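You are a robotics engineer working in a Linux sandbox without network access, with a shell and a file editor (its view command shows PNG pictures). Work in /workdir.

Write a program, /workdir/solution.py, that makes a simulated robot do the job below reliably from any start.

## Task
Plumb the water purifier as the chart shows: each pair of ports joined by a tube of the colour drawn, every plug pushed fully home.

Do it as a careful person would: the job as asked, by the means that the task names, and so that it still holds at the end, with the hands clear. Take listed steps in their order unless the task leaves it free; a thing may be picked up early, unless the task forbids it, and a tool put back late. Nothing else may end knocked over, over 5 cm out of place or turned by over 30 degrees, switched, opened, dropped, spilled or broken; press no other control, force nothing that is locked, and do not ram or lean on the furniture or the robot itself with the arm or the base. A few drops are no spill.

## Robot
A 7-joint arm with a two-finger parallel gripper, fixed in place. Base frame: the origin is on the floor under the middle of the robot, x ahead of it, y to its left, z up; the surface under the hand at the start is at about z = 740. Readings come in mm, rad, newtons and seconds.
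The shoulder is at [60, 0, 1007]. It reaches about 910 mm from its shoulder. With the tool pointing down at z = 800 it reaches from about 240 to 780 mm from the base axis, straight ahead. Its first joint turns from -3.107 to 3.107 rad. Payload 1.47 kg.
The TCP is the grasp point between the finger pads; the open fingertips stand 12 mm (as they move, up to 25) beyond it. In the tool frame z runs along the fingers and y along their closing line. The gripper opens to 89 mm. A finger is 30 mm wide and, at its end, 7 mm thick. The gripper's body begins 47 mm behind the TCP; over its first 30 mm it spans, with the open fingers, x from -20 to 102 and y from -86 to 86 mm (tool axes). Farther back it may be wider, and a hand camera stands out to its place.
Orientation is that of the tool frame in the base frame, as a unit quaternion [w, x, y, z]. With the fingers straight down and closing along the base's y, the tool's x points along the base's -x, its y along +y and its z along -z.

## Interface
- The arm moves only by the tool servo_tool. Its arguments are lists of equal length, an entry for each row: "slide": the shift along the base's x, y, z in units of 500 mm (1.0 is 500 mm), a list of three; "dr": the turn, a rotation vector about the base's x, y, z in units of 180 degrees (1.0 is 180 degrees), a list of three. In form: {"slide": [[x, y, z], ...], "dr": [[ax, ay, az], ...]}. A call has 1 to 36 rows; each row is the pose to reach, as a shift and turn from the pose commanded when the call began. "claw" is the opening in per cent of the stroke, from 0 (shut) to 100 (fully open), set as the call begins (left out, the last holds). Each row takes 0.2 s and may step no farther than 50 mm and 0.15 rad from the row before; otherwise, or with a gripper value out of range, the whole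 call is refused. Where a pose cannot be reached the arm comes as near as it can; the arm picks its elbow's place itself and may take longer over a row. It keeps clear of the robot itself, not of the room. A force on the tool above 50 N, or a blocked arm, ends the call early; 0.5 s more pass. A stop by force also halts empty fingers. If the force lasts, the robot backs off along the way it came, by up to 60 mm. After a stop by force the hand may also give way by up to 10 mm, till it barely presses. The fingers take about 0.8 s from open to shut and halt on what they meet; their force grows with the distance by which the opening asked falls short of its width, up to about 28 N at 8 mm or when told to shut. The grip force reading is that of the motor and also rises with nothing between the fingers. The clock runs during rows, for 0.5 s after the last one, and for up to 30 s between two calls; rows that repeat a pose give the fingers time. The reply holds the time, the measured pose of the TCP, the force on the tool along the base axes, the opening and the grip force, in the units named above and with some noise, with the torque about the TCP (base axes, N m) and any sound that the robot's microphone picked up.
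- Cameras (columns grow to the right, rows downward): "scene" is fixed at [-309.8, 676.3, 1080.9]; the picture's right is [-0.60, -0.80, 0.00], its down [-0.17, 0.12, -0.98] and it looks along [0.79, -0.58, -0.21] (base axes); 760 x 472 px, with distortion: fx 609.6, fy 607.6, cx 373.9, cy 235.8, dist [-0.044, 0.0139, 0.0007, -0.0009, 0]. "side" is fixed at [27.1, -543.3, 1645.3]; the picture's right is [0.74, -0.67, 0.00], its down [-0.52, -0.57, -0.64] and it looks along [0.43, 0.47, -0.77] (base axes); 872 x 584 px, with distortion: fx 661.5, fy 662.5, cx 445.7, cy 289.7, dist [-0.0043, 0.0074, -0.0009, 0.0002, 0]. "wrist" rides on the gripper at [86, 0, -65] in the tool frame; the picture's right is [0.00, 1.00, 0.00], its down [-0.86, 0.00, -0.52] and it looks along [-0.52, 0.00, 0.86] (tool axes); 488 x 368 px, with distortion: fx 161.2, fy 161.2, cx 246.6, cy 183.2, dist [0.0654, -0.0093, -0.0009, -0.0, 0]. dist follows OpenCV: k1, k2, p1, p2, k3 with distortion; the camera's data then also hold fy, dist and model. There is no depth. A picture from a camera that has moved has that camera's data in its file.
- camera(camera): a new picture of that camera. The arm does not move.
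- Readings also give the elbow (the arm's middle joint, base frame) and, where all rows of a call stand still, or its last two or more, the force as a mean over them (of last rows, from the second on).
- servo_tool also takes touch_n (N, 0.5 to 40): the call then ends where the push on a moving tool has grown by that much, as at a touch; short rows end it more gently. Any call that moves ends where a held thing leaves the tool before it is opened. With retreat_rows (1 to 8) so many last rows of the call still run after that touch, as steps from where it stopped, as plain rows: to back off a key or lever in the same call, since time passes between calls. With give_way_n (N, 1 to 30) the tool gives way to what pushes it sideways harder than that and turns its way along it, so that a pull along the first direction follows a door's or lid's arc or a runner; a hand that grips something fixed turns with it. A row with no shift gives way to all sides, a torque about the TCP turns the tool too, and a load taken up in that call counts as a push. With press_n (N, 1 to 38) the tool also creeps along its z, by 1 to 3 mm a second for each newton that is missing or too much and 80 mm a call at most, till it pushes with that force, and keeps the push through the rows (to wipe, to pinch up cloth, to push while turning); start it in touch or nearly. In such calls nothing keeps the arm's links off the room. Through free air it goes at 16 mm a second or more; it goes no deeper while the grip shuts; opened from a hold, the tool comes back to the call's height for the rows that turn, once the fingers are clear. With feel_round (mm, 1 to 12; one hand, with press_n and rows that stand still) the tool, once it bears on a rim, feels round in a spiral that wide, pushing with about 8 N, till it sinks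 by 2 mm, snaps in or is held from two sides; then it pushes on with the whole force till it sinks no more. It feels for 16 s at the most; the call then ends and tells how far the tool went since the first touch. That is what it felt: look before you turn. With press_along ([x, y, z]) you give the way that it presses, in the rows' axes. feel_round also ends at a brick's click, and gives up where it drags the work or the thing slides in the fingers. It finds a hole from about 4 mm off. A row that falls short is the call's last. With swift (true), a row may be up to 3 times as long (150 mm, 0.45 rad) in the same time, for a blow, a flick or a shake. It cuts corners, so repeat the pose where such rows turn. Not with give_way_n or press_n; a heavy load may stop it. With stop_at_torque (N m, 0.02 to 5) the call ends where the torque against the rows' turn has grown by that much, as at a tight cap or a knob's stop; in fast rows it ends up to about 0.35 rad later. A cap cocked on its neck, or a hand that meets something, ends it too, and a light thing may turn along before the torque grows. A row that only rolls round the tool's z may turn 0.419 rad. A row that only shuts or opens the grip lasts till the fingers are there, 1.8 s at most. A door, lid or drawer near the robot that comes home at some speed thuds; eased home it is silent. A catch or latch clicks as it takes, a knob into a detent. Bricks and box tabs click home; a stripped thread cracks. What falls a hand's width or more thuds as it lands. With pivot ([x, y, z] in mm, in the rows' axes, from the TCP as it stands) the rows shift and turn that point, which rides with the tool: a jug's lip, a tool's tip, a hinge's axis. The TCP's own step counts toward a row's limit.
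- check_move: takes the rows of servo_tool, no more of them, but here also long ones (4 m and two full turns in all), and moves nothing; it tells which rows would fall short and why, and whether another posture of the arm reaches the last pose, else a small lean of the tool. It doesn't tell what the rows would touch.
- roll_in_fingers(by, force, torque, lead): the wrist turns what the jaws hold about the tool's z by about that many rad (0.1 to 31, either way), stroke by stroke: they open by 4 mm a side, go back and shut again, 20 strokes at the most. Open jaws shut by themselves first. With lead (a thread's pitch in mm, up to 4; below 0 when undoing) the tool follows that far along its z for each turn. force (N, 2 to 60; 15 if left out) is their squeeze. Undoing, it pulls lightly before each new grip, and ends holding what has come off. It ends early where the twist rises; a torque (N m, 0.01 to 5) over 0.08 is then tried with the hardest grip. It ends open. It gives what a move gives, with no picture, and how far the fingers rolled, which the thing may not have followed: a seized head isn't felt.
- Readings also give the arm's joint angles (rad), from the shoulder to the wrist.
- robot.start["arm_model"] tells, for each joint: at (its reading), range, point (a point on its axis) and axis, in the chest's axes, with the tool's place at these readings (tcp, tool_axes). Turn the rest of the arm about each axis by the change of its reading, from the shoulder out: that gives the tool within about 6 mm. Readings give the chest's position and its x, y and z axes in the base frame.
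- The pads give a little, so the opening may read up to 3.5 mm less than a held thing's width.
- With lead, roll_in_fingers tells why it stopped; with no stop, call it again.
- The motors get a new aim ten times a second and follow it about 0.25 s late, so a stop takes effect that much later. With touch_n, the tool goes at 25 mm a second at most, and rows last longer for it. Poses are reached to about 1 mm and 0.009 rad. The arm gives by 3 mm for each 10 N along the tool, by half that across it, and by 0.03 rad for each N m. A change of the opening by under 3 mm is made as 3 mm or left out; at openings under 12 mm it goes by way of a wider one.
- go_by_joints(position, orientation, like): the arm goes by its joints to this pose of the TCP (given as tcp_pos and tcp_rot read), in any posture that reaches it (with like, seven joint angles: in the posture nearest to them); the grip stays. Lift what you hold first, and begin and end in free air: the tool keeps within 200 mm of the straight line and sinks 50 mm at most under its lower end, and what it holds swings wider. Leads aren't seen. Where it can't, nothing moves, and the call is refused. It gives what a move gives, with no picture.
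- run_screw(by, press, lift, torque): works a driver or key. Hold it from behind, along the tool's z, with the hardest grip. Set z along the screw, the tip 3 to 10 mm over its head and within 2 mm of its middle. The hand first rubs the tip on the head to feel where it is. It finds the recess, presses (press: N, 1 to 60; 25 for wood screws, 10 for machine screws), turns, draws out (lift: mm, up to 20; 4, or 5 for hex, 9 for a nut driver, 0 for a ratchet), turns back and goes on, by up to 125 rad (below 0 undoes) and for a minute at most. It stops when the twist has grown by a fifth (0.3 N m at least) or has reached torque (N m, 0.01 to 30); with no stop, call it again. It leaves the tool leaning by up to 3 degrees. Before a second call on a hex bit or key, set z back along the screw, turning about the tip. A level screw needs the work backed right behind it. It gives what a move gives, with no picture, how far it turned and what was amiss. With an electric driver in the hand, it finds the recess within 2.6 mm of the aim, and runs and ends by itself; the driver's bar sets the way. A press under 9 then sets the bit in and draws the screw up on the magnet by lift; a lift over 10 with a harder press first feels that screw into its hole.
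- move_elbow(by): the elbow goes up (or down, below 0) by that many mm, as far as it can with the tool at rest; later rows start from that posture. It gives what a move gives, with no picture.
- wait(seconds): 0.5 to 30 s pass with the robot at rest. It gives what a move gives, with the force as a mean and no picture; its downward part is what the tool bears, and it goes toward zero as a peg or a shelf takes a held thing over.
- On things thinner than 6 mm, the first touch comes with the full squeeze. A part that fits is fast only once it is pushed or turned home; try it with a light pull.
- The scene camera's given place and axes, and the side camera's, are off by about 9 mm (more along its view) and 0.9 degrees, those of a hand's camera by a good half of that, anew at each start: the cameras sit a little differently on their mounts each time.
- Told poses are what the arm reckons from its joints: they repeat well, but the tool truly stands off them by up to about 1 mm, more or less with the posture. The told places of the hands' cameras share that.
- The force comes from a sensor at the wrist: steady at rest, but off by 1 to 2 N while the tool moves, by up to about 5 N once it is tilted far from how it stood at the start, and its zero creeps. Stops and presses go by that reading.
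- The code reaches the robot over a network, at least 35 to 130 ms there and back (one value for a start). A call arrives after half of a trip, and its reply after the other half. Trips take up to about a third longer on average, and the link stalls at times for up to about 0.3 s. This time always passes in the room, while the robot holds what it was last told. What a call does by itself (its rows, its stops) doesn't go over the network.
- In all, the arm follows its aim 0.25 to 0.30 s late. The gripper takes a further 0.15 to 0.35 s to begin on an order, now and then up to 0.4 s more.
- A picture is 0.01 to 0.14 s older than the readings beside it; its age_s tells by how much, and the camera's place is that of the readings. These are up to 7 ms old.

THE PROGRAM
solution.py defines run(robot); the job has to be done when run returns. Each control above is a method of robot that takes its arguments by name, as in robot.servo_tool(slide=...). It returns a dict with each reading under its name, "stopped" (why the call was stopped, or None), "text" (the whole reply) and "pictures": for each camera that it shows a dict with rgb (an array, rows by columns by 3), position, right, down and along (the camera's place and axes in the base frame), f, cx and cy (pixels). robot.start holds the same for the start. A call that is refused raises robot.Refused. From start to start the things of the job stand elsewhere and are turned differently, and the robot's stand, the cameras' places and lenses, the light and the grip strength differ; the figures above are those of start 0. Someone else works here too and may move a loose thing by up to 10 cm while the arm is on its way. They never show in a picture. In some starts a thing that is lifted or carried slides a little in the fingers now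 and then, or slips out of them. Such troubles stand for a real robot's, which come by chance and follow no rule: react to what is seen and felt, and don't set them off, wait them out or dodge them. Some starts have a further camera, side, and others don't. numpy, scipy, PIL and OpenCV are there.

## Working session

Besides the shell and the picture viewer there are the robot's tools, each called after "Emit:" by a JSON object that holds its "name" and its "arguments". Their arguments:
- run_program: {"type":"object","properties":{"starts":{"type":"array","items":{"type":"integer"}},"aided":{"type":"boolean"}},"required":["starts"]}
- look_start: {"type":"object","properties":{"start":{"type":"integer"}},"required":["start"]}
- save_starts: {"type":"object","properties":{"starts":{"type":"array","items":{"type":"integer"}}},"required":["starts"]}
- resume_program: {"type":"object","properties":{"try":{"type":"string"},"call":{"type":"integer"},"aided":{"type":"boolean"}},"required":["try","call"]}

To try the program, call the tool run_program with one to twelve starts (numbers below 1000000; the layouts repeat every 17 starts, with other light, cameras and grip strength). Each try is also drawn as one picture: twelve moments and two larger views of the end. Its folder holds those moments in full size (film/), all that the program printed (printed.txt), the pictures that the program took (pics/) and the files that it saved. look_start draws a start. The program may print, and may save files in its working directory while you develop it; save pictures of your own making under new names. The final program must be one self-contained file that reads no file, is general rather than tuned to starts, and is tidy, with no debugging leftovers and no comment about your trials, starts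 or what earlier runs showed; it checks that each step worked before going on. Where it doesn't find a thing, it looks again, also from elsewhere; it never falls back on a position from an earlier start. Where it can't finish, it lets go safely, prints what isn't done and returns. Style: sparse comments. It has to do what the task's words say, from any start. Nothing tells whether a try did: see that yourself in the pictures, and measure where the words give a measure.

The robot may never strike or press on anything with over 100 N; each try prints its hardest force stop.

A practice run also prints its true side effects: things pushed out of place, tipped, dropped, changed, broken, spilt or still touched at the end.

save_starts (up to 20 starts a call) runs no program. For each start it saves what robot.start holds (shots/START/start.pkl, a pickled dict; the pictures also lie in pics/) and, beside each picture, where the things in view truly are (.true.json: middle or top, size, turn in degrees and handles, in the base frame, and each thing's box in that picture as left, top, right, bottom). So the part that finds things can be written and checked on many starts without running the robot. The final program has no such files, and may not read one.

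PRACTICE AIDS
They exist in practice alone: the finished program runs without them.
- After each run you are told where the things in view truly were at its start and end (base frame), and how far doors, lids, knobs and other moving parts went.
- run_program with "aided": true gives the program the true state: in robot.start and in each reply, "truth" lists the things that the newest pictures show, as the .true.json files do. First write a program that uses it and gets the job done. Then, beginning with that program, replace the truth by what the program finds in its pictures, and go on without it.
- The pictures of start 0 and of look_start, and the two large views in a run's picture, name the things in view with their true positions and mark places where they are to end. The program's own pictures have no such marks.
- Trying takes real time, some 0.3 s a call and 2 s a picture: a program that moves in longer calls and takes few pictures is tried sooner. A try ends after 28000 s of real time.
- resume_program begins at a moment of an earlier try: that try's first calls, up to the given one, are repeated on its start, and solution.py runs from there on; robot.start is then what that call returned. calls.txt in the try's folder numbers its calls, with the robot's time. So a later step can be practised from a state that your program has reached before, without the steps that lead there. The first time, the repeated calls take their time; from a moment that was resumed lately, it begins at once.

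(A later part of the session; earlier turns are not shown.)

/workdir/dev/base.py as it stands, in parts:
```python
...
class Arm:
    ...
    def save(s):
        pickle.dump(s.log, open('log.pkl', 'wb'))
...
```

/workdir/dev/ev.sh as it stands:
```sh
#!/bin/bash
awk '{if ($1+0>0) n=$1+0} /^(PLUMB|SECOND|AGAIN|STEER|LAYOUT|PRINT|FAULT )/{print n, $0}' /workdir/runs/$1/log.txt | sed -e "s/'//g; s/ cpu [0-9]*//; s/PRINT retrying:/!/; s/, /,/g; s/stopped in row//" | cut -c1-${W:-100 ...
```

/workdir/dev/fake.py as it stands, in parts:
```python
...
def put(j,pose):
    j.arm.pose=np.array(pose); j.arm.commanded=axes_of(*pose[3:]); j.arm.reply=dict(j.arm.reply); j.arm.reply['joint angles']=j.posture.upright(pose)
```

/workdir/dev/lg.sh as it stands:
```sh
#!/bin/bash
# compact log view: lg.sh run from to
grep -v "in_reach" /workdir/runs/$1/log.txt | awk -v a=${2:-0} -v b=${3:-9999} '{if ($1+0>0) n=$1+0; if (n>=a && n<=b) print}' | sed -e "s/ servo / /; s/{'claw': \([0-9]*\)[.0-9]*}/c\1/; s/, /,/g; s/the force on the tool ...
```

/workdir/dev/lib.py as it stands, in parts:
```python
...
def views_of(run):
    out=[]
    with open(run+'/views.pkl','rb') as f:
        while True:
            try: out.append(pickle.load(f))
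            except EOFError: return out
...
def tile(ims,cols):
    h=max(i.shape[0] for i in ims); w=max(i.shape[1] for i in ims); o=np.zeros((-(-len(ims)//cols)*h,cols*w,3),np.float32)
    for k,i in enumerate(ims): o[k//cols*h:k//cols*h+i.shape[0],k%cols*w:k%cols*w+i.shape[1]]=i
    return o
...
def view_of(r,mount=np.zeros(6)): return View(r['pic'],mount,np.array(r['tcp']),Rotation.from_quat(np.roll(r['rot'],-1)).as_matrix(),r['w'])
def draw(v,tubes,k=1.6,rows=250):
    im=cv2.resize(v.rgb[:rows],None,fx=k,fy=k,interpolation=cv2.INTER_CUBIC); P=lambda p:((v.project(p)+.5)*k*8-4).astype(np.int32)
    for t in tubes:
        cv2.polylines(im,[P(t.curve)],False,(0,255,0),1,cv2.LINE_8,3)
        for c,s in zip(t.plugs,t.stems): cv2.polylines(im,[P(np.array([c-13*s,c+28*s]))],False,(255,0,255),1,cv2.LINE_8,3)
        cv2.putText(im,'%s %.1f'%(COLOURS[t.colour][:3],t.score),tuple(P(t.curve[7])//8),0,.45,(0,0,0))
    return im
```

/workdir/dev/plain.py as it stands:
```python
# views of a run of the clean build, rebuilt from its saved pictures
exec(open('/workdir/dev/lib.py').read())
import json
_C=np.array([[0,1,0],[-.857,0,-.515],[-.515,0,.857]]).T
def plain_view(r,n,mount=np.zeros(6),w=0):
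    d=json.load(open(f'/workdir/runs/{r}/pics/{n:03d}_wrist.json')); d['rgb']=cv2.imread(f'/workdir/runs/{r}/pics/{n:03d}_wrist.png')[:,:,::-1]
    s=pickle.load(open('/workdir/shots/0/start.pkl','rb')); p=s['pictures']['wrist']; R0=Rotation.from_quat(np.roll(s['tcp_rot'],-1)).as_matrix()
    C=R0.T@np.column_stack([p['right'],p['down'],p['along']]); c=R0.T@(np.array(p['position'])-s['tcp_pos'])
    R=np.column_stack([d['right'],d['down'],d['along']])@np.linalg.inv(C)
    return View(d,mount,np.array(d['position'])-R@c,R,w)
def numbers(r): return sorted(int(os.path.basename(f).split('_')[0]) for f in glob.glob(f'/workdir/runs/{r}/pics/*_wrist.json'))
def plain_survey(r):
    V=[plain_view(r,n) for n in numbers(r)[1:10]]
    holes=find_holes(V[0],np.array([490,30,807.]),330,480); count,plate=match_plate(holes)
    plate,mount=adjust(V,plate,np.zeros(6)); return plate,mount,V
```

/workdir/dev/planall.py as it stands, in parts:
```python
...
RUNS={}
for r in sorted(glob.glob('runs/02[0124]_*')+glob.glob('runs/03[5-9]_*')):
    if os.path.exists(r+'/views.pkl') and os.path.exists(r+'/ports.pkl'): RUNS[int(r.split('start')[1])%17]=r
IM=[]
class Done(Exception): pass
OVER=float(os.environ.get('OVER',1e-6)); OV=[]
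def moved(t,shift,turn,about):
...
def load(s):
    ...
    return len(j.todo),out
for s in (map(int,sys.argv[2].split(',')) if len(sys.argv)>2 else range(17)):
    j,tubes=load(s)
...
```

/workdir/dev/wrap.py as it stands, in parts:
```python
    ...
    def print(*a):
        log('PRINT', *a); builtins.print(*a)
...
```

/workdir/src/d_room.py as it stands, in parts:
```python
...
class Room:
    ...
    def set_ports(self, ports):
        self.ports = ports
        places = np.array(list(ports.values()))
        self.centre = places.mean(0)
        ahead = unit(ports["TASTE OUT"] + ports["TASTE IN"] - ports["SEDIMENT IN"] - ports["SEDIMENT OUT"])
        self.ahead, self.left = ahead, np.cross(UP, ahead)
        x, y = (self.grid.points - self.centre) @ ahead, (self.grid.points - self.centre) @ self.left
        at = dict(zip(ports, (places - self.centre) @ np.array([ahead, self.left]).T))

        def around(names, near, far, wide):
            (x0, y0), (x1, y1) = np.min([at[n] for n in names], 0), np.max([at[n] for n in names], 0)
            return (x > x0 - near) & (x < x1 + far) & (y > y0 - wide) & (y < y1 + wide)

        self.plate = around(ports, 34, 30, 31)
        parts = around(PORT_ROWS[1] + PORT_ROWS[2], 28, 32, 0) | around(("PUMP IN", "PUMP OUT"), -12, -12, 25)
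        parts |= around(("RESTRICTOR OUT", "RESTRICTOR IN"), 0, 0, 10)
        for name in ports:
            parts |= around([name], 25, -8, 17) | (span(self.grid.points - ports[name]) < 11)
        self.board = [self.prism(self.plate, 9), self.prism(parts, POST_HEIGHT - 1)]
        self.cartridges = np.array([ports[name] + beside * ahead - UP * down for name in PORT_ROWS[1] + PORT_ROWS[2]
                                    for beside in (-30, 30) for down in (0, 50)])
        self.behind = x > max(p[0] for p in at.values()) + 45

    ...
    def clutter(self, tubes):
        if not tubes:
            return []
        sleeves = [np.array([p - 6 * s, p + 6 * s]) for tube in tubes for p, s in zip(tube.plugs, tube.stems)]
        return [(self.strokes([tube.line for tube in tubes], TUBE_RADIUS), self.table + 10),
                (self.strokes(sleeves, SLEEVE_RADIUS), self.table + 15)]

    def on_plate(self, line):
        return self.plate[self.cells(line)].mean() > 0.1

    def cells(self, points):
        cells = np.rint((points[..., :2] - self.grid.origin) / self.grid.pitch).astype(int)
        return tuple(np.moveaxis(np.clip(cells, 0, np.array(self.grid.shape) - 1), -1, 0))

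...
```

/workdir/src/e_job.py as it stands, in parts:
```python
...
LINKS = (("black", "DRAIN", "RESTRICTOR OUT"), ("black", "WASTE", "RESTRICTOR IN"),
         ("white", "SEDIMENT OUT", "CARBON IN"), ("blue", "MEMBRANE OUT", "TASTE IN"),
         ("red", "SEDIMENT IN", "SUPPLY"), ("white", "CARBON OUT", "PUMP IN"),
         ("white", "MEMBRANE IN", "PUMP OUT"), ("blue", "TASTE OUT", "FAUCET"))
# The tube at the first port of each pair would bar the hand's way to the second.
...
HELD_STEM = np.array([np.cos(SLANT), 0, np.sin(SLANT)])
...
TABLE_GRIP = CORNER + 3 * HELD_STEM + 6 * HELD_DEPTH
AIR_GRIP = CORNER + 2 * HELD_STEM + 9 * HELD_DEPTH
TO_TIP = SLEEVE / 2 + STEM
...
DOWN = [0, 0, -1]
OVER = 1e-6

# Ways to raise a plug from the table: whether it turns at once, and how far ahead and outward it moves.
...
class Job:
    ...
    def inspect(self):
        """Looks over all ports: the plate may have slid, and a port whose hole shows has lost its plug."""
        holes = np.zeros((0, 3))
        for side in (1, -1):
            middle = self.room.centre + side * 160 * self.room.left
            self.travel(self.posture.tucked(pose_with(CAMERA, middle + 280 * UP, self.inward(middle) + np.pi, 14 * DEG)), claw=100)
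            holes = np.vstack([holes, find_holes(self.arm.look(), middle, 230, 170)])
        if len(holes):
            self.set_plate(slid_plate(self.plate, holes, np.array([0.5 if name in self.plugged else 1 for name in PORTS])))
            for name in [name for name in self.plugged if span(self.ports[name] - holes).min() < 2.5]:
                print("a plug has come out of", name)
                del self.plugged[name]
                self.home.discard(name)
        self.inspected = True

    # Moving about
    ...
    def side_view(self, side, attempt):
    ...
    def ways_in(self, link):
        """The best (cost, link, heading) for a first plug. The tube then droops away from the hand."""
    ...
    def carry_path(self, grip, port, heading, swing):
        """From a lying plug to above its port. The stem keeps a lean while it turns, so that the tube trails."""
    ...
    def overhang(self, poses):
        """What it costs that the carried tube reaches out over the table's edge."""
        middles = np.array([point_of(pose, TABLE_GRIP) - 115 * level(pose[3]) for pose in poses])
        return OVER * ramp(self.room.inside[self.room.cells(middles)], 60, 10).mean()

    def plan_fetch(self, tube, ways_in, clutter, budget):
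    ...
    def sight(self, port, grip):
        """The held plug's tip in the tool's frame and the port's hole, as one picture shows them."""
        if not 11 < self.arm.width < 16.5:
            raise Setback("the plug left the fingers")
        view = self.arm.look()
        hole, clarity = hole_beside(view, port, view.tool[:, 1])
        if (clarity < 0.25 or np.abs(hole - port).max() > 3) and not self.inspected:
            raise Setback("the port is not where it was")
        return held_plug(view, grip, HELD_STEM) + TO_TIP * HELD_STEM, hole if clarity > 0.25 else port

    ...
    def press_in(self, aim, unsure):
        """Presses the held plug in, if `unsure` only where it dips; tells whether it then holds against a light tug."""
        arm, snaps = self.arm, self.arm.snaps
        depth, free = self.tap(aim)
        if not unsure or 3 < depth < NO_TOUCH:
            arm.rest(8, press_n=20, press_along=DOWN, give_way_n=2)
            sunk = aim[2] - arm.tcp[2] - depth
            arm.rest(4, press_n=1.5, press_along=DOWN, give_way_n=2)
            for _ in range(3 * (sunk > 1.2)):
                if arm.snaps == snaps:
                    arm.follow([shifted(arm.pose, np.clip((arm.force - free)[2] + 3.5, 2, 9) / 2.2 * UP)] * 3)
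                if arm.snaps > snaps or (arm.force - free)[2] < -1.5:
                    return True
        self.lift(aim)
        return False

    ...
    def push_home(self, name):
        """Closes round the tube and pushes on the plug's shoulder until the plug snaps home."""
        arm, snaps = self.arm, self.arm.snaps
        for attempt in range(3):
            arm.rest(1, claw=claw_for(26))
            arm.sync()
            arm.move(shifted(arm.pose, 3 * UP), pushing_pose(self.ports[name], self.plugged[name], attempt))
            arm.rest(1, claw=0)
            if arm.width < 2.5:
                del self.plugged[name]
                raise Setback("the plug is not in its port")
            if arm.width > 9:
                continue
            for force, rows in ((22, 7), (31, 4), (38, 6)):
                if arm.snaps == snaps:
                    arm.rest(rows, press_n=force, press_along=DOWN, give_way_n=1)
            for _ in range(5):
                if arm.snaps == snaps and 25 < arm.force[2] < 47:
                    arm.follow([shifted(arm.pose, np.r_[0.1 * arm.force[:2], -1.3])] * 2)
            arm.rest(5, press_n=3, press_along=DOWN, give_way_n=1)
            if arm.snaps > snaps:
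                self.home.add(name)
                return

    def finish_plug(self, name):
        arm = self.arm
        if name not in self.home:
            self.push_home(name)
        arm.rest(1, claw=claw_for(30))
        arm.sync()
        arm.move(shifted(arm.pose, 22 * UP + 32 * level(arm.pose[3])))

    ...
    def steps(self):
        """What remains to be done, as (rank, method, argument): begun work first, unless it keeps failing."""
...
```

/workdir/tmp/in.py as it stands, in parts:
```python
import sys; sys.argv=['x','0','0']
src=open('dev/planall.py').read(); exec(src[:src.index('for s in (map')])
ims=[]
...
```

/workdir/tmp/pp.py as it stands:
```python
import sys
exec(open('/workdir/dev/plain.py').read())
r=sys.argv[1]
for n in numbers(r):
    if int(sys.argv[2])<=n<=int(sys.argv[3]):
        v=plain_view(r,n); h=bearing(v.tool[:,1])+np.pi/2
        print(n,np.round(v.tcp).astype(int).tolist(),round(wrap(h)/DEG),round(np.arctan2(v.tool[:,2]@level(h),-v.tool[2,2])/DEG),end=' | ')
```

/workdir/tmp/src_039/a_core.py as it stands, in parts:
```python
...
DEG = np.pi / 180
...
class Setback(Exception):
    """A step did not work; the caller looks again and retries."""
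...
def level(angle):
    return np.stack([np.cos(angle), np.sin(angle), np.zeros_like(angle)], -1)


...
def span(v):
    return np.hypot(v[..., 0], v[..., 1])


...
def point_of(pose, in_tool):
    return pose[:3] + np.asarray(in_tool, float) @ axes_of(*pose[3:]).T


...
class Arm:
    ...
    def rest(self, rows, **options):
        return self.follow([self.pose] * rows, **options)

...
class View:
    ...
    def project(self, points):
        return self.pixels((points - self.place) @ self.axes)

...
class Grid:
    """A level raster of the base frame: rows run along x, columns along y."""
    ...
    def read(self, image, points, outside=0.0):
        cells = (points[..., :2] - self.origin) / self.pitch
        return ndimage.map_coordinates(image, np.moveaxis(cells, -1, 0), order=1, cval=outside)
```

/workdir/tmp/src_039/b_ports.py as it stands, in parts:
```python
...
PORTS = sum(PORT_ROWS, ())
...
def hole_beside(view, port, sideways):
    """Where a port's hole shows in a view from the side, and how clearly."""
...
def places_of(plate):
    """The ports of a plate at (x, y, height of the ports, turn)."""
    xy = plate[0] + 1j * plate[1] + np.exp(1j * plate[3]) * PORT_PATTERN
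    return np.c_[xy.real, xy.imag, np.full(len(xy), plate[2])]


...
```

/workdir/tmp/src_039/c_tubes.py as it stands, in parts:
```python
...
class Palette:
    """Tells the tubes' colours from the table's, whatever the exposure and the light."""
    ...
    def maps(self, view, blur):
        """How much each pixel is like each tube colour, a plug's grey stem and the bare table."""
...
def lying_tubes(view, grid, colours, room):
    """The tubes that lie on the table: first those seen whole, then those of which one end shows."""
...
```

View /workdir/tmp/o.png

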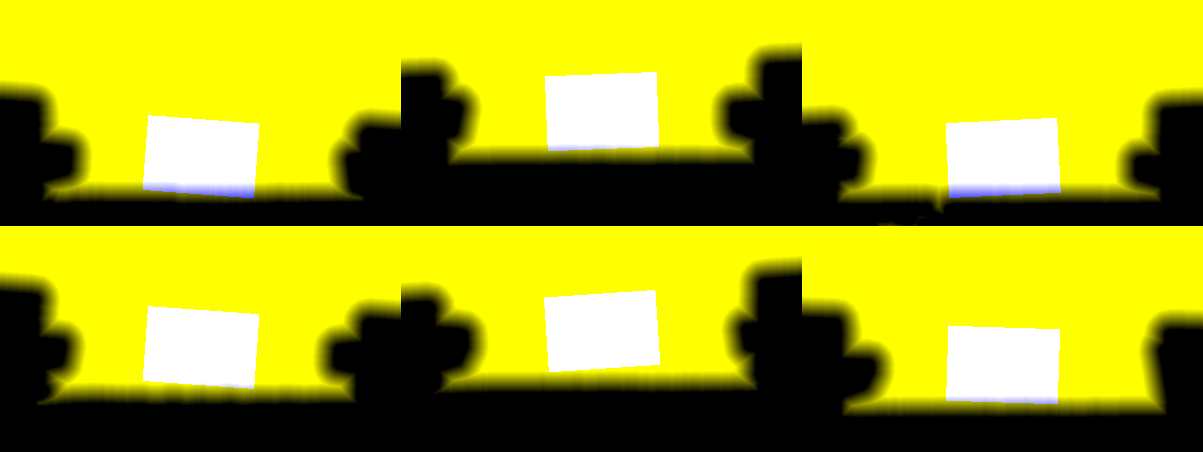

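```bash
cd /workdir && sed -i "s#glob.glob('runs/03\[5-9\]_\*')#glob.glob('runs/03[568]_*')#" dev/planall.py && cat > tmp/r179.py <<'E'
import sys; sys.argv=['x','0','0']
src=open('dev/planall.py').read(); exec(src[:src.index('for s in (map')])
_p=open('dev/plain.py').read().split('\n',2)[2]; exec(_p)
j,t=load(9); r='040_start179'; plate,mount,V=plain_survey(r); j.palette=Palette(V,j.ports)
ims=[]
for n in (504,522,541):
    v=plain_view(r,n,mount,88.8); v.maps=j.palette.maps(v,.3); spot,_=j.side_view(1,0)
    T=lying_tubes(v,Grid(np.r_[spot[:2],j.room.table+7],330,260,1.5),{0,1},j.room); ims.append(draw(v,T,1.2,300))
    if n==522: T0=T
save('tmp/o.png',tile(ims,3))
j.begun=[l for l in LINKS if l[1] not in('SEDIMENT IN','MEMBRANE IN')]; j.plugged={n:0 for l in j.begun for n in l[1:]}; j.home=set(j.plugged); j.steps()
put(j,j.side_view(1,0)[1]); w=[t for t in T0 if t.colour==1][0]; print(np.round(w.plugs),w.clarity,w.covered,w.covering,j.room.on_plate(w.line))
link=[l for l in LINKS if l[1]=='MEMBRANE IN'][0]
for OVER in (1e-6,50,100,200):
    plan=j.plan_fetch(w,j.ways_in(link),j.room.clutter([t for t in T0 if t is not w]),300)
    legs=j.carry_path(plan.grip,j.ports[plan.link[1]],plan.heading,plan.swing); P=sum(legs,[])
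    print(OVER,round(plan.cost),plan.link,plan.swing,round(plan.grip[3]/DEG),round(plan.heading/DEG),len(P),'over %.2f'%(j.overhang(sum(legs[1:],[]))/OVER))
    print([int(j.room.inside[j.room.cells(point_of(p,TABLE_GRIP)-115*level(p[3]))]) for p in P]); print(np.round(point_of(P[23],TABLE_GRIP)),P[23][3:]/DEG)
E
python tmp/r179.py
```

```text
[[701. 194. 747.]
 [579. 394. 747.]] [1.33 1.43] 0.0 1.0 False
1e-06 74 ('white', 'MEMBRANE IN', 'PUMP OUT') (1, -90, 140) 102 -88 38 over 0.33
[239, 235, 233, 222, 200, 180, 158, 136, 116, 94, 72, 50, 30, 10, 0, 0, 0, 0, 0, 0, 0, 0, 0, 18, 40, 60, 82, 106, 132, 160, 186, 214, 244, 244, 244, 244, 244, 244]
[461. 412. 982.] [-24.74 -20.  ]
50 79 ('white', 'MEMBRANE IN', 'PUMP OUT') (0, 90, 70) 122 -88 47 over 0.03
[232, 228, 234, 238, 244, 251, 257, 264, 270, 276, 282, 287, 290, 266, 242, 220, 196, 172, 150, 130, 113, 94, 80, 68, 58, 50, 46, 46, 48, 54, 64, 74, 86, 98, 112, 128, 144, 162, 182, 202, 222, 244, 244, 244, 244, 244, 244]
[498. 297. 982.] [ 38.19 -20.  ]
100 80 ('white', 'MEMBRANE IN', 'PUMP OUT') (0, 90, 70) 122 -88 47 over 0.03
[232, 228, 234, 238, 244, 251, 257, 264, 270, 276, 282, 287, 290, 266, 242, 220, 196, 172, 150, 130, 113, 94, 80, 68, 58, 50, 46, 46, 48, 54, 64, 74, 86, 98, 112, 128, 144, 162, 182, 202, 222, 244, 244, 244, 244, 244, 244]
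[498. 297. 982.] [ 38.19 -20.  ]
200 82 ('white', 'MEMBRANE IN', 'PUMP OUT') (0, 90, 0) 122 -88 47 over 0.00
[232, 228, 238, 248, 258, 270, 280, 292, 302, 312, 322, 334, 322, 298, 274, 250, 226, 204, 180, 160, 140, 122, 106, 94, 84, 76, 72, 70, 72, 78, 86, 98, 106, 116, 128, 142, 156, 172, 188, 206, 224, 244, 244, 244, 244, 244, 244]
[524. 256. 982.] [ 38.19 -20.  ]
```

View /workdir/tmp/o.png

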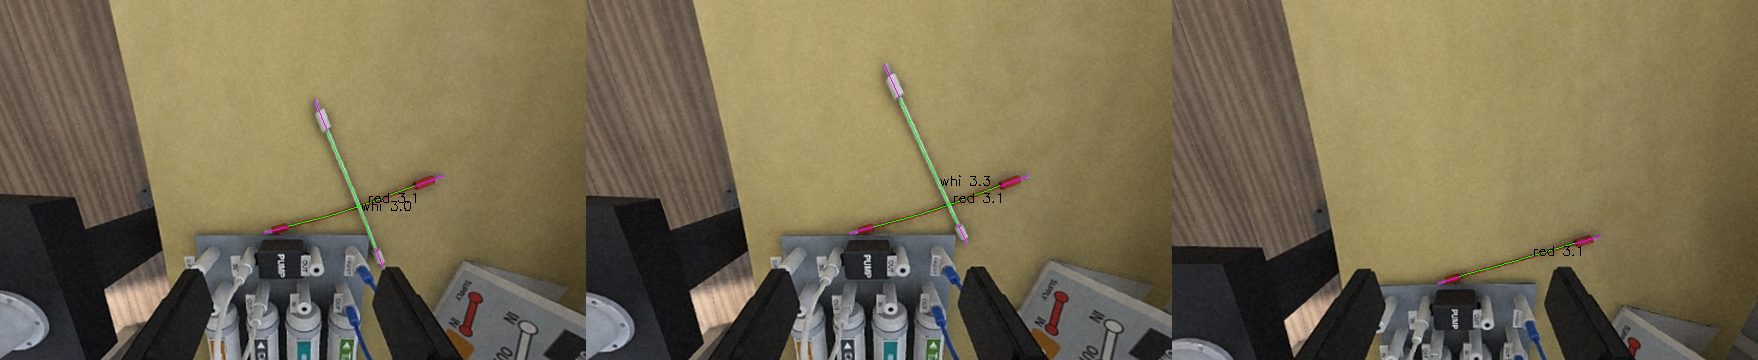

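```bash
cd /workdir && python - <<'E'
p='src/e_job.py'; s=open(p).read()
s=s.replace("\nOVER = 1e-6","").replace("return OVER * ramp","return 100 * ramp")
open(p,'w').write(s)
p='dev/planall.py'; s=open(p).read()
s=s.replace("OVER=float(os.environ.get('OVER',1e-6))","OVER=100")
open(p,'w').write(s)
E
(python dev/planall.py 0,1,2 0,1,2,3,4,5,6,7,8 > tmp/pa.txt &  python dev/planall.py 0,1,2 9,10,11,12,13,14,15,16 > tmp/pb.txt; wait); cat tmp/pa.txt tmp/pb.txt | sed 's/{[^}]*}//' | grep -E "^[0-9]+ 0|LEFT|mean|!" | cut -c1-200; python tmp/pp.py 040_start162 0 900 | tr '|' '\n' | grep -B2 -A3 " -88 14" | tr '\n' '|' | cut -c1-1500
```

```text
0 0  ok bla blu LAYwhi bla whi red LAYwhi whi blu whi 5s
1 0  ok LAYblu bla blu bla whi whi blu red whi 13s
2 0  ok bla bla blu whi whi whi blu red 8s
3 0  ok bla bla[c3,t86,s0,(0,0,0)] blu whi whi LAYred red LAYwhi whi blu 13s
4 0  ok LAYbla bla[c3,t90,s0,(0,0,0)] LAYbla bla blu whi whi blu red whi 11s
5 0  ok bla bla blu whi red whi whi blu 5s
6 0  ok bla bla whi DRAW blu whi whi blu[c5,t-76,s0,(1,90,0)] LAYred red 5s
9 0  ok bla whi bla blu LAYwhi red blu whi whi 13s
10 0  ok bla whi bla blu whi whi blu LAYred red 10s
11 0  ok bla bla whi blu red whi whi blu 3s
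12 0  ok LAYwhi LAYblu LAYwhi whi whi blu LAYred bla bla blu[c3,t72,s0,(0,0,0)] whi red[c20,t-5,s0,(1,90,70)] 14s
13 0  ok bla blu bla whi whi red whi blu 12s
14 0  ok bla bla blu whi red whi whi blu 3s
15 0  ok bla bla blu whi red whi whi blu 4s
16 0  ok bla bla whi blu whi whi blu red 5s
mean overhang 0.001
 67 [462, -403, 941] -90 31 | 74 [542, -216, 861] 97 -40 | 95 [592, -312, 975] -88 14 | 98 [650, -315, 818] 1 50 | 105 [457, -144, 863] 92 -40 | 126 [460, -197, 1027] -88 16 |--| 356 [486, 162, 861] 137 -40 | 362 [555, 52, 1000] 92 14 | 366 [564, -128, 999] -88 14 | 369 [516, 115, 1027] 92 16 | 371 [512, 243, 985] 92 -10 | 374 [521, 49, 1027] -87 16 |--| 499 [598, 171, 861] 104 -40 | 529 [555, 53, 999] 93 14 | 532 [565, -127, 1000] -88 14 | |Traceback (most recent call last):
  File "/workdir/dev/planall.py", line 65, in <module>
    j,tubes=load(s)
            ~~~~^^^
  File "/workdir/dev/planall.py", line 20, in load
    tubes[side]=old[side] if old else lying_tubes(v,Grid(np.r_[spot[:2],j.room.table+7],330,260,1.5),{0,1,2,3},j.room)
                ~~~^^^^^^
KeyError: np.float64(1.0)
```

```bash
cd /workdir && cat > tmp/z1.py <<'E'
exec(open('/workdir/dev/lib.py').read())
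import collections
c=collections.Counter()
for r in sorted(glob.glob('runs/03[568]_*')):
    L=views_of(r)
    for l in L[-2:]:
        for t in l['truth'] or []:
            if 'plug' in t['name'] : c[t.get('middle',[0,0,0])[2]]+=1
print(sorted(c.items())); print(L[-1]['truth'][1])
E
python tmp/z1.py; tail -1 runs/040_start164/calls.txt
```

```text
[(0, 640)]
{'name': 'red tube plug', 'centre': [343.0, 272.0, 812.0], 'size': [14.0, 14.0, 41.0], 'yaw': -160.0, 'tilt': 1, 'foot_top_z': [791.0, 832.0]}
675 957.3 s camera
```

```bash
cd /workdir && rm tmp/lay_7.pkl tmp/lay_8.pkl; python dev/planall.py 0,1,2 7,8 | sed 's/{[^}]*}//' | cut -c1-200; sed -i "s/t.get('middle',\[0,0,0\])/t['centre']/" tmp/z1.py; python tmp/z1.py | head -1; cat > tmp/r162.py <<'E'
exec(open('/workdir/dev/plain.py').read())
ims=[]
for r,ns in (('040_start162',(356,)),('040_start179',(464,469))):
    plate,mount,V=plain_survey(r); ports=dict(zip(PORTS,places_of(plate)))
    for n in ns:
        v=plain_view(r,n,mount,14); h,c=hole_beside(v,ports['PUMP IN'],v.tool[:,1]); print(r,n,h-ports['PUMP IN'],c)
        im=cv2.resize(v.rgb[130:280,171:321],None,fx=3.5,fy=3.5,interpolation=cv2.INTER_CUBIC)
        p=(v.project(ports['PUMP IN'])-[171,130]+.5)*3.5; cv2.circle(im,tuple(p.astype(int)),2,(255,0,255),-1); ims.append(im)
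save('tmp/o.png',tile(ims,3))
E
python tmp/r162.py; grep -h "hole_beside" runs/038_*/log.txt runs/036_*/log.txt | awk '{print $NF}' | sort -n | awk '{a[NR]=$1} END{printf "n=%d lowest:",NR; for(i=1;i<=14;i++) printf " %.2f",a[i]; printf " median %.2f\n",a[int(NR/2)]}'
```

```text
7 0  ok bla bla whi blu whi whi blu red 4s
7 1  ok LAYbla bla bla whi blu whi blu whi red 4s
7 2  ok bla bla blu whi whi whi blu red 4s
8 0  ok bla bla whi blu whi whi blu[c3,t-95,s0,(0,0,0)] red 5s
8 1  ok bla bla whi blu whi whi blu red 5s
8 2  ok bla DRAW bla whi blu whi whi blu[c3,t-95,s0,(0,0,0)] red 6s
mean overhang 0.001
[(747.0, 4), (748.0, 2), (756.0, 2), (766.0, 2), (812.0, 626), (813.0, 4)]
040_start162 356 [-0.16 -0.17 -0.3 ] 0.1929309
040_start179 464 [ 0.26  0.27 -0.14] 0.46853474
040_start179 469 [0.51 0.55 0.  ] 0.40206665
n=557 lowest: 0.06 0.06 0.07 0.07 0.08 0.08 0.13 0.33 0.34 0.34 0.35 0.35 0.35 0.35 median 0.53
```

View /workdir/tmp/o.png

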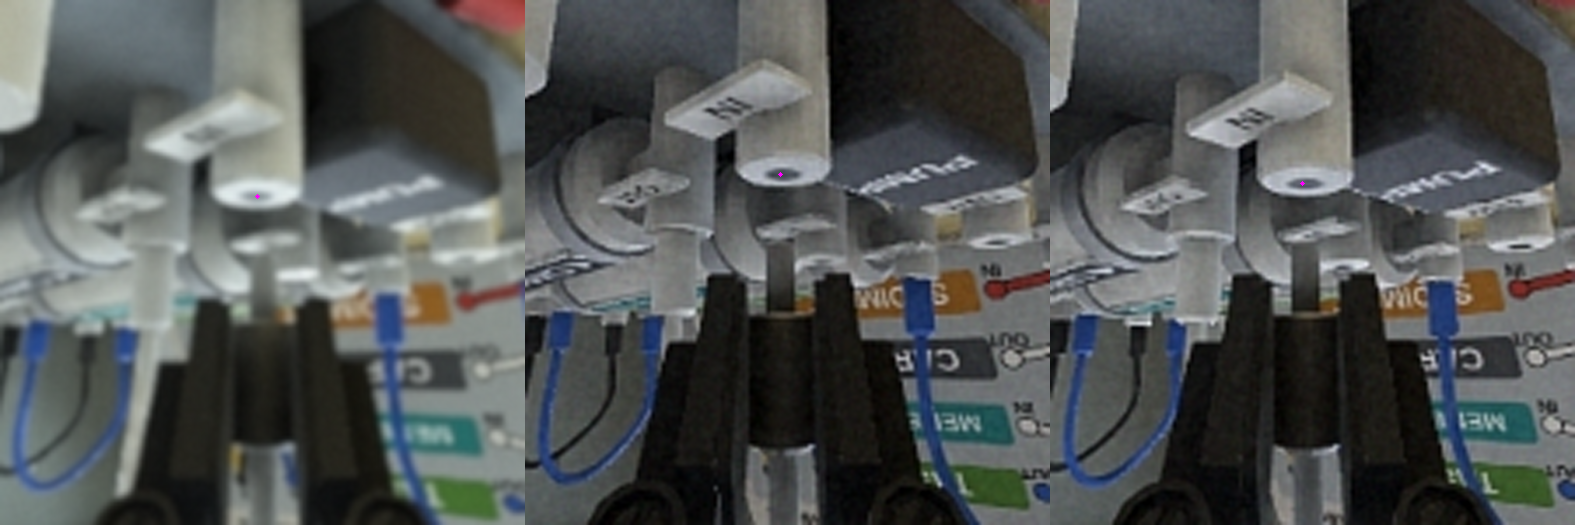

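```bash
cd /workdir && cat > tmp/z2.py <<'E'
exec(open('/workdir/dev/lib.py').read())
ims=[]
for r in sorted(glob.glob('runs/03[568]_*')):
    L=views_of(r); ports,mount=pickle.load(open(r+'/ports.pkl','rb'))[:2]; P=np.array(list(ports.values()))
    for t in L[-1]['truth'] or []:
        if 'plug' in t['name'] and t['centre'][2]==813:
            print(r,t['centre'],t['foot_top_z'],t['tilt'],list(ports)[span(P-t['centre']).argmin()],[(u['centre'][2]) for l in L for u in l['truth'] or [] if 'plug' in u['name'] and span(np.array(u['centre'])-t['centre'])<2 and u['centre'][2]<820][::4])
    for l in L:
        if l['tag']=='sight':
            v=view_of(l,mount); tip=v.tcp+v.tool@(AIR_GRIP+TO_TIP*HELD_STEM); k=span(P-tip).argmin()
            h,c=hole_beside(v,P[k],v.tool[:,1])
            if c<.3:
                print(r,l['n'],list(ports)[k],np.round(h-P[k],1),round(float(c),2))
                im=cv2.resize(v.rgb[140:240,196:296],None,fx=3,fy=3,interpolation=cv2.INTER_CUBIC)
                p=(v.project(P[k])-[196,140]+.5)*3; cv2.circle(im,tuple(p.astype(int)),1,(255,0,255),-1); ims.append(im)
save('tmp/o.png',tile(ims[:10],5))
E
python tmp/z2.py
```

```text
runs/035_start111 [463.0, 195.0, 813.0] [792.0, 834.0] 1 PUMP IN [813.0]
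runs/035_start111 740 SEDIMENT IN [ 2.3  0.3 -2. ] -0.05
runs/035_start111 767 SUPPLY [-2.9 -2.1 -2. ] 0.17
runs/036_start120 649 WASTE [ 3.9 -0.3 -0.1] 0.13
runs/036_start120 669 WASTE [ 3.2 -0.3  1.8] 0.07
runs/036_start120 674 WASTE [ 3.8 -0.3  3.5] 0.08
runs/036_start120 709 WASTE [ 3.9 -0.3 -3.1] 0.08
runs/036_start120 744 WASTE [ 3.2 -0.2  2.7] 0.06
runs/036_start120 779 WASTE [ 3.8 -0.3 -0.3] 0.06
runs/036_start120 814 WASTE [ 3.9 -0.3 -0.1] 0.07
runs/036_start125 [417.0, 284.0, 813.0] [792.0, 834.0] 1 CARBON OUT [813.0, 813.0, 813.0, 813.0, 813.0, 813.0, 813.0, 813.0]
```

View /workdir/tmp/o.png

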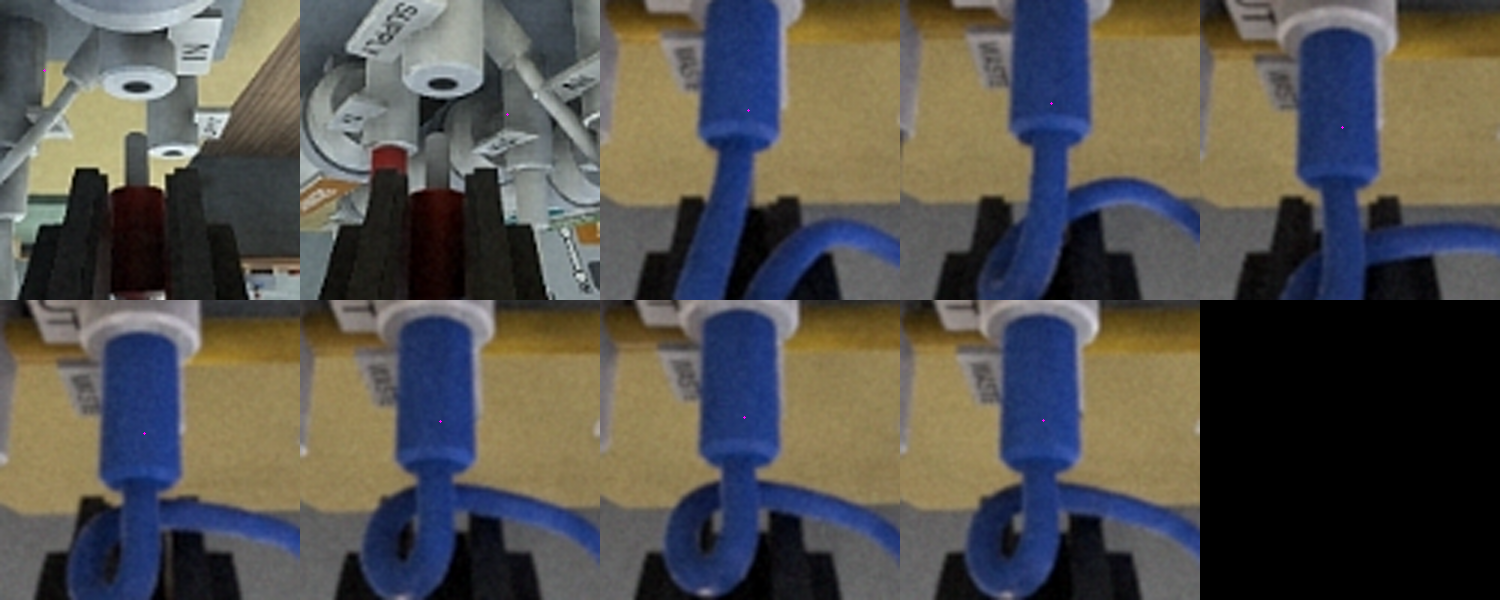

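```bash
cd /workdir && dev/ev.sh 036_start125 | grep -A2 "CARBON OUT" | head -3; n=$(dev/ev.sh 036_start125 | grep "PLUMB.*CARBON OUT" | head -1 | cut -d' ' -f1); W=175 dev/lg.sh 036_start125 $((n+8)) $((n+30)) | sed 's/ q \[[^]]*\]//'
```

```text
299 PLUMB (white,CARBON OUT,PUMP IN) cost 0 at [595. 528. 747.] grip 5 heading -92
313 SECOND (white,CARBON OUT,PUMP IN)
382 PLUMB (white,MEMBRANE IN,PUMP OUT) cost 0 at [549. 460. 747.] grip -3 heading -92
307 sight pic
    hole_beside [414.81,285.25,806.2] 0.5199999809265137
    held_plug [-7.51,1.8,24.59]
308 go 1  t 475.0 [416.1,263.4,852.7] F [-0.1,0.5,-0.4] w 13.6
309 tap 8 {touch_n: 4} t 477.2 [416.0,263.2,841.5] F [-0.3,0.3,-0.3] w 13.6 stopped in row 8: touch
    tap 6.4
310 press_in 8 {press_n: 20,give_way_n: 2} t 479.4 [416.7,262.8,831.6] F [-1.2,-0.1,14.2] w 13.6 heard: snap
311 press_in 4 {press_n: 1.5,give_way_n: 2} t 480.8 [416.3,263.1,831.8] F [2.1,1.0,2.2] w 13.6
312 finish_plug 1 c33 t 482.1 [414.3,262.8,830.0] F [-0.5,0.0,-0.4] w 29.6
313 finish_plug 1  t 482.9 [413.0,230.0,852.3] F [-0.5,-0.1,-0.2] w 29.6
SECOND (white,CARBON OUT,PUMP IN) cpu 18
314 go 16 c100 t 486.7 [415.7,307.0,1020.0] F [-0.3,-0.5,0.5] w 88.3
315 go 4 c100 t 488.1 [416.5,318.8,1027.6] F [-0.6,-0.2,-0.3] w 88.3
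316 find_free_end pic
    standing_tube [420.18,471.98,870.89] [0.01,0.92,-0.38] 2.66
317 go 4  t 489.9 [418.6,353.3,968.6] F [-0.6,0.1,-0.2] w 88.3
318 repose go_by 0  t 490.9 [418.6,353.2,968.7] F [-0.6,0.0,-0.2] w 88.3
319 second_plug pic
    hanging_plug [420.26,473.86,865.12] [0.01,0.94,-0.34] 1.59
320 go 3  t 492.3 [420.6,457.0,933.6] F [0.0,0.1,0.0] w 88.3
321 second_plug pic
    hanging_plug [420.37,467.82,877.16] [0.01,0.95,-0.31] 1.65
323 go 2 c56 t 493.5 [420.1,463.5,898.3] F [0.0,0.4,-0.3] w 49.6
324 second_plug 1 c0 t 495.1 [420.0,463.2,897.9] F [-0.3,-0.2,-0.4] w 13.6
325 go 15  t 498.7 [391.7,371.3,859.9] F [-1.9,0.3,-0.4] w 13.6
326 sight pic
    hole_beside [400.91,353.96,806.6] 0.46000000834465027
    held_plug [-8.43,-0.6,18.83]
327 go 1  t 499.6 [392.9,371.9,848.1] F [-1.5,-0.3,-0.3] w 13.6
328 tap 8 {touch_n: 4} t 501.2 [392.4,371.5,842.6] F [-1.4,-0.5,0.6] w 13.6 stopped in row 6: touch
    tap 0.8
329 go 1  t 502.0 [392.4,371.8,846.5] F [-1.6,-0.1,-0.2] w 13.6
```

```bash
cd /workdir && cat > tmp/z3.py <<'E'
exec(open('/workdir/dev/lib.py').read())
import collections,re
c=collections.Counter()
for r in sorted(glob.glob('runs/03[568]_*')):
    L=views_of(r)
    for t in L[-1]['truth'] or []:
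        if 'plug' in t['name'] and t['centre'][2]>800: c[(t['centre'][2],*t['foot_top_z'])]+=1
print(sorted(c.items()))
c=collections.Counter()
for r in sorted(glob.glob('runs/03[568]_*')):
    for l in open(r+'/log.txt'):
        if 'snap' in l:
            m=re.search(r"'press_n': ([\d.]+)",l); c[(l.split()[1],m.group(1) if m else '-','force' if 'stopped' in l else '')]+=1
print(sorted(c.items()))
E
python tmp/z3.py
```

```text
[((812.0, 791.0, 832.0), 306), ((812.0, 791.0, 833.0), 6), ((812.0, 792.0, 833.0), 1), ((813.0, 792.0, 834.0), 2)]
[(('press_in', '20', ''), 12), (('push_home', '-', ''), 13), (('push_home', '-', 'force'), 5), (('push_home', '22', ''), 36), (('push_home', '3', ''), 10), (('push_home', '31', ''), 189), (('push_home', '31', 'force'), 11), (('push_home', '38', ''), 174), (('push_home', '38', 'force'), 55)]
```

```bash
cd /workdir && cat > tmp/z4.py <<'E'
exec(open('/workdir/dev/lib.py').read())
import collections,re
c=collections.Counter()
for r in sorted(glob.glob('runs/03[568]_*')):
    L=views_of(r); ports,mount=pickle.load(open(r+'/ports.pkl','rb'))[:2]; P=np.array(list(ports.values())); how={}
    for l in open(r+'/log.txt'):
        if 'snap' in l:
            m=re.search(r"'press_n': ([\d.]+)",l); at=np.array(eval(re.search(r"t [\d.]+ (\[[^]]*\])",l).group(1))); F=eval(re.search(r"F (\[[^]]*\])",l).group(1))
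            how[span(P-at).argmin()]=(l.split()[1],m.group(1) if m else '-',F[2],l.split()[0])
    for t in L[-1]['truth'] or []:
        if 'plug' in t['name'] and t['centre'][2]>800:
            k=span(P-t['centre']).argmin(); h=how.get(k,('?','?',0,0)); high=t['foot_top_z']!=[791,832]
            if high or h[0]=='press_in': print(r[5:],list(ports)[k],t['foot_top_z'],h)
E
python tmp/z4.py
```

```text
035_start108 CARBON OUT [791.0, 833.0] ('press_in', '20', 12.7, '579')
035_start111 PUMP IN [792.0, 834.0] ('push_home', '31', 29.3, '568')
035_start111 PUMP IN [791.0, 833.0] ('push_home', '31', 29.3, '568')
036_start116 MEMBRANE IN [792.0, 833.0] ('press_in', '20', 13.7, '528')
036_start117 SEDIMENT IN [791.0, 833.0] ('push_home', '22', 15.1, '548')
036_start125 CARBON OUT [792.0, 834.0] ('press_in', '20', 14.2, '310')
038_start133 SUPPLY [791.0, 832.0] ('press_in', '20', 14.5, '340')
038_start133 PUMP IN [791.0, 833.0] ('push_home', '22', 19.2, '442')
038_start134 CARBON OUT [791.0, 832.0] ('press_in', '20', 16.1, '329')
038_start137 PUMP IN [791.0, 832.0] ('press_in', '20', 14.3, '361')
038_start138 PUMP OUT [791.0, 833.0] ('push_home', '3', 3.6, '403')
038_start141 SEDIMENT IN [791.0, 833.0] ('push_home', '22', 15.1, '318')
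038_start147 CARBON OUT [791.0, 832.0] ('press_in', '20', 13.7, '389')
```

```bash
cd /workdir && python - <<'E'
p='src/e_job.py'; s=open(p).read()
def rep(a,b):
    global s
    assert s.count(a)==1,a
    s=s.replace(a,b)
rep("if (clarity < 0.25 or np.abs(hole - port).max() > 3) and not self.inspected:",
    "if (clarity < 0.1 or np.abs(hole - port).max() > (3 if clarity > 0.25 else 1.2)) and not self.inspected:")
rep('''        """Closes round the tube and pushes on the plug's shoulder until the plug snaps home."""
        arm, snaps = self.arm, self.arm.snaps
''','''        """Closes round the tube and pushes on the plug's shoulder until the plug has snapped in and is right down."""
        arm, snaps = self.arm, self.arm.snaps - (name in self.home)
''')
rep('''                del self.plugged[name]
                raise Setback("the plug is not in its port")''','''                self.forget(name)
                raise Setback("the plug is not in its port")''')
rep('''                del self.plugged[name]
                self.home.discard(name)
        self.inspected = True
''','''                self.forget(name)
        self.inspected = True

    def forget(self, name):
        del self.plugged[name]
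        self.home.discard(name)
''')
rep('''                if arm.snaps == snaps:
                    arm.rest(rows, press_n=force''','''                if force < 35 or arm.snaps == snaps:
                    arm.rest(rows, press_n=force''')
rep('''        if name not in self.home:
            self.push_home(name)
''','''        self.push_home(name)
''')
open(p,'w').write(s)
E
sed -n '/def push_home/,/def push_again/p' src/e_job.py; dev/build.sh 8; rm -rf tmp/src_041; cp -r src tmp/src_041
```

```text
    def push_home(self, name):
        """Closes round the tube and pushes on the plug's shoulder until the plug has snapped in and is right down."""
        arm, snaps = self.arm, self.arm.snaps - (name in self.home)
        for attempt in range(3):
            arm.rest(1, claw=claw_for(26))
            arm.sync()
            arm.move(shifted(arm.pose, 3 * UP), pushing_pose(self.ports[name], self.plugged[name], attempt))
            arm.rest(1, claw=0)
            if arm.width < 2.5:
                self.forget(name)
                raise Setback("the plug is not in its port")
            if arm.width > 9:
                continue
            for force, rows in ((22, 7), (31, 4), (38, 6)):
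                if force < 35 or arm.snaps == snaps:
                    arm.rest(rows, press_n=force, press_along=DOWN, give_way_n=1)
            for _ in range(5):
                if arm.snaps == snaps and 25 < arm.force[2] < 47:
                    arm.follow([shifted(arm.pose, np.r_[0.1 * arm.force[:2], -1.3])] * 2)
            arm.rest(5, press_n=3, press_along=DOWN, give_way_n=1)
            if arm.snaps > snaps:
                self.home.add(name)
                return

    def finish_plug(self, name):
        arm = self.arm
        self.push_home(name)
        arm.rest(1, claw=claw_for(30))
        arm.sync()
        arm.move(shifted(arm.pose, 22 * UP + 32 * level(arm.pose[3])))

    def push_again(self, name):
built
```

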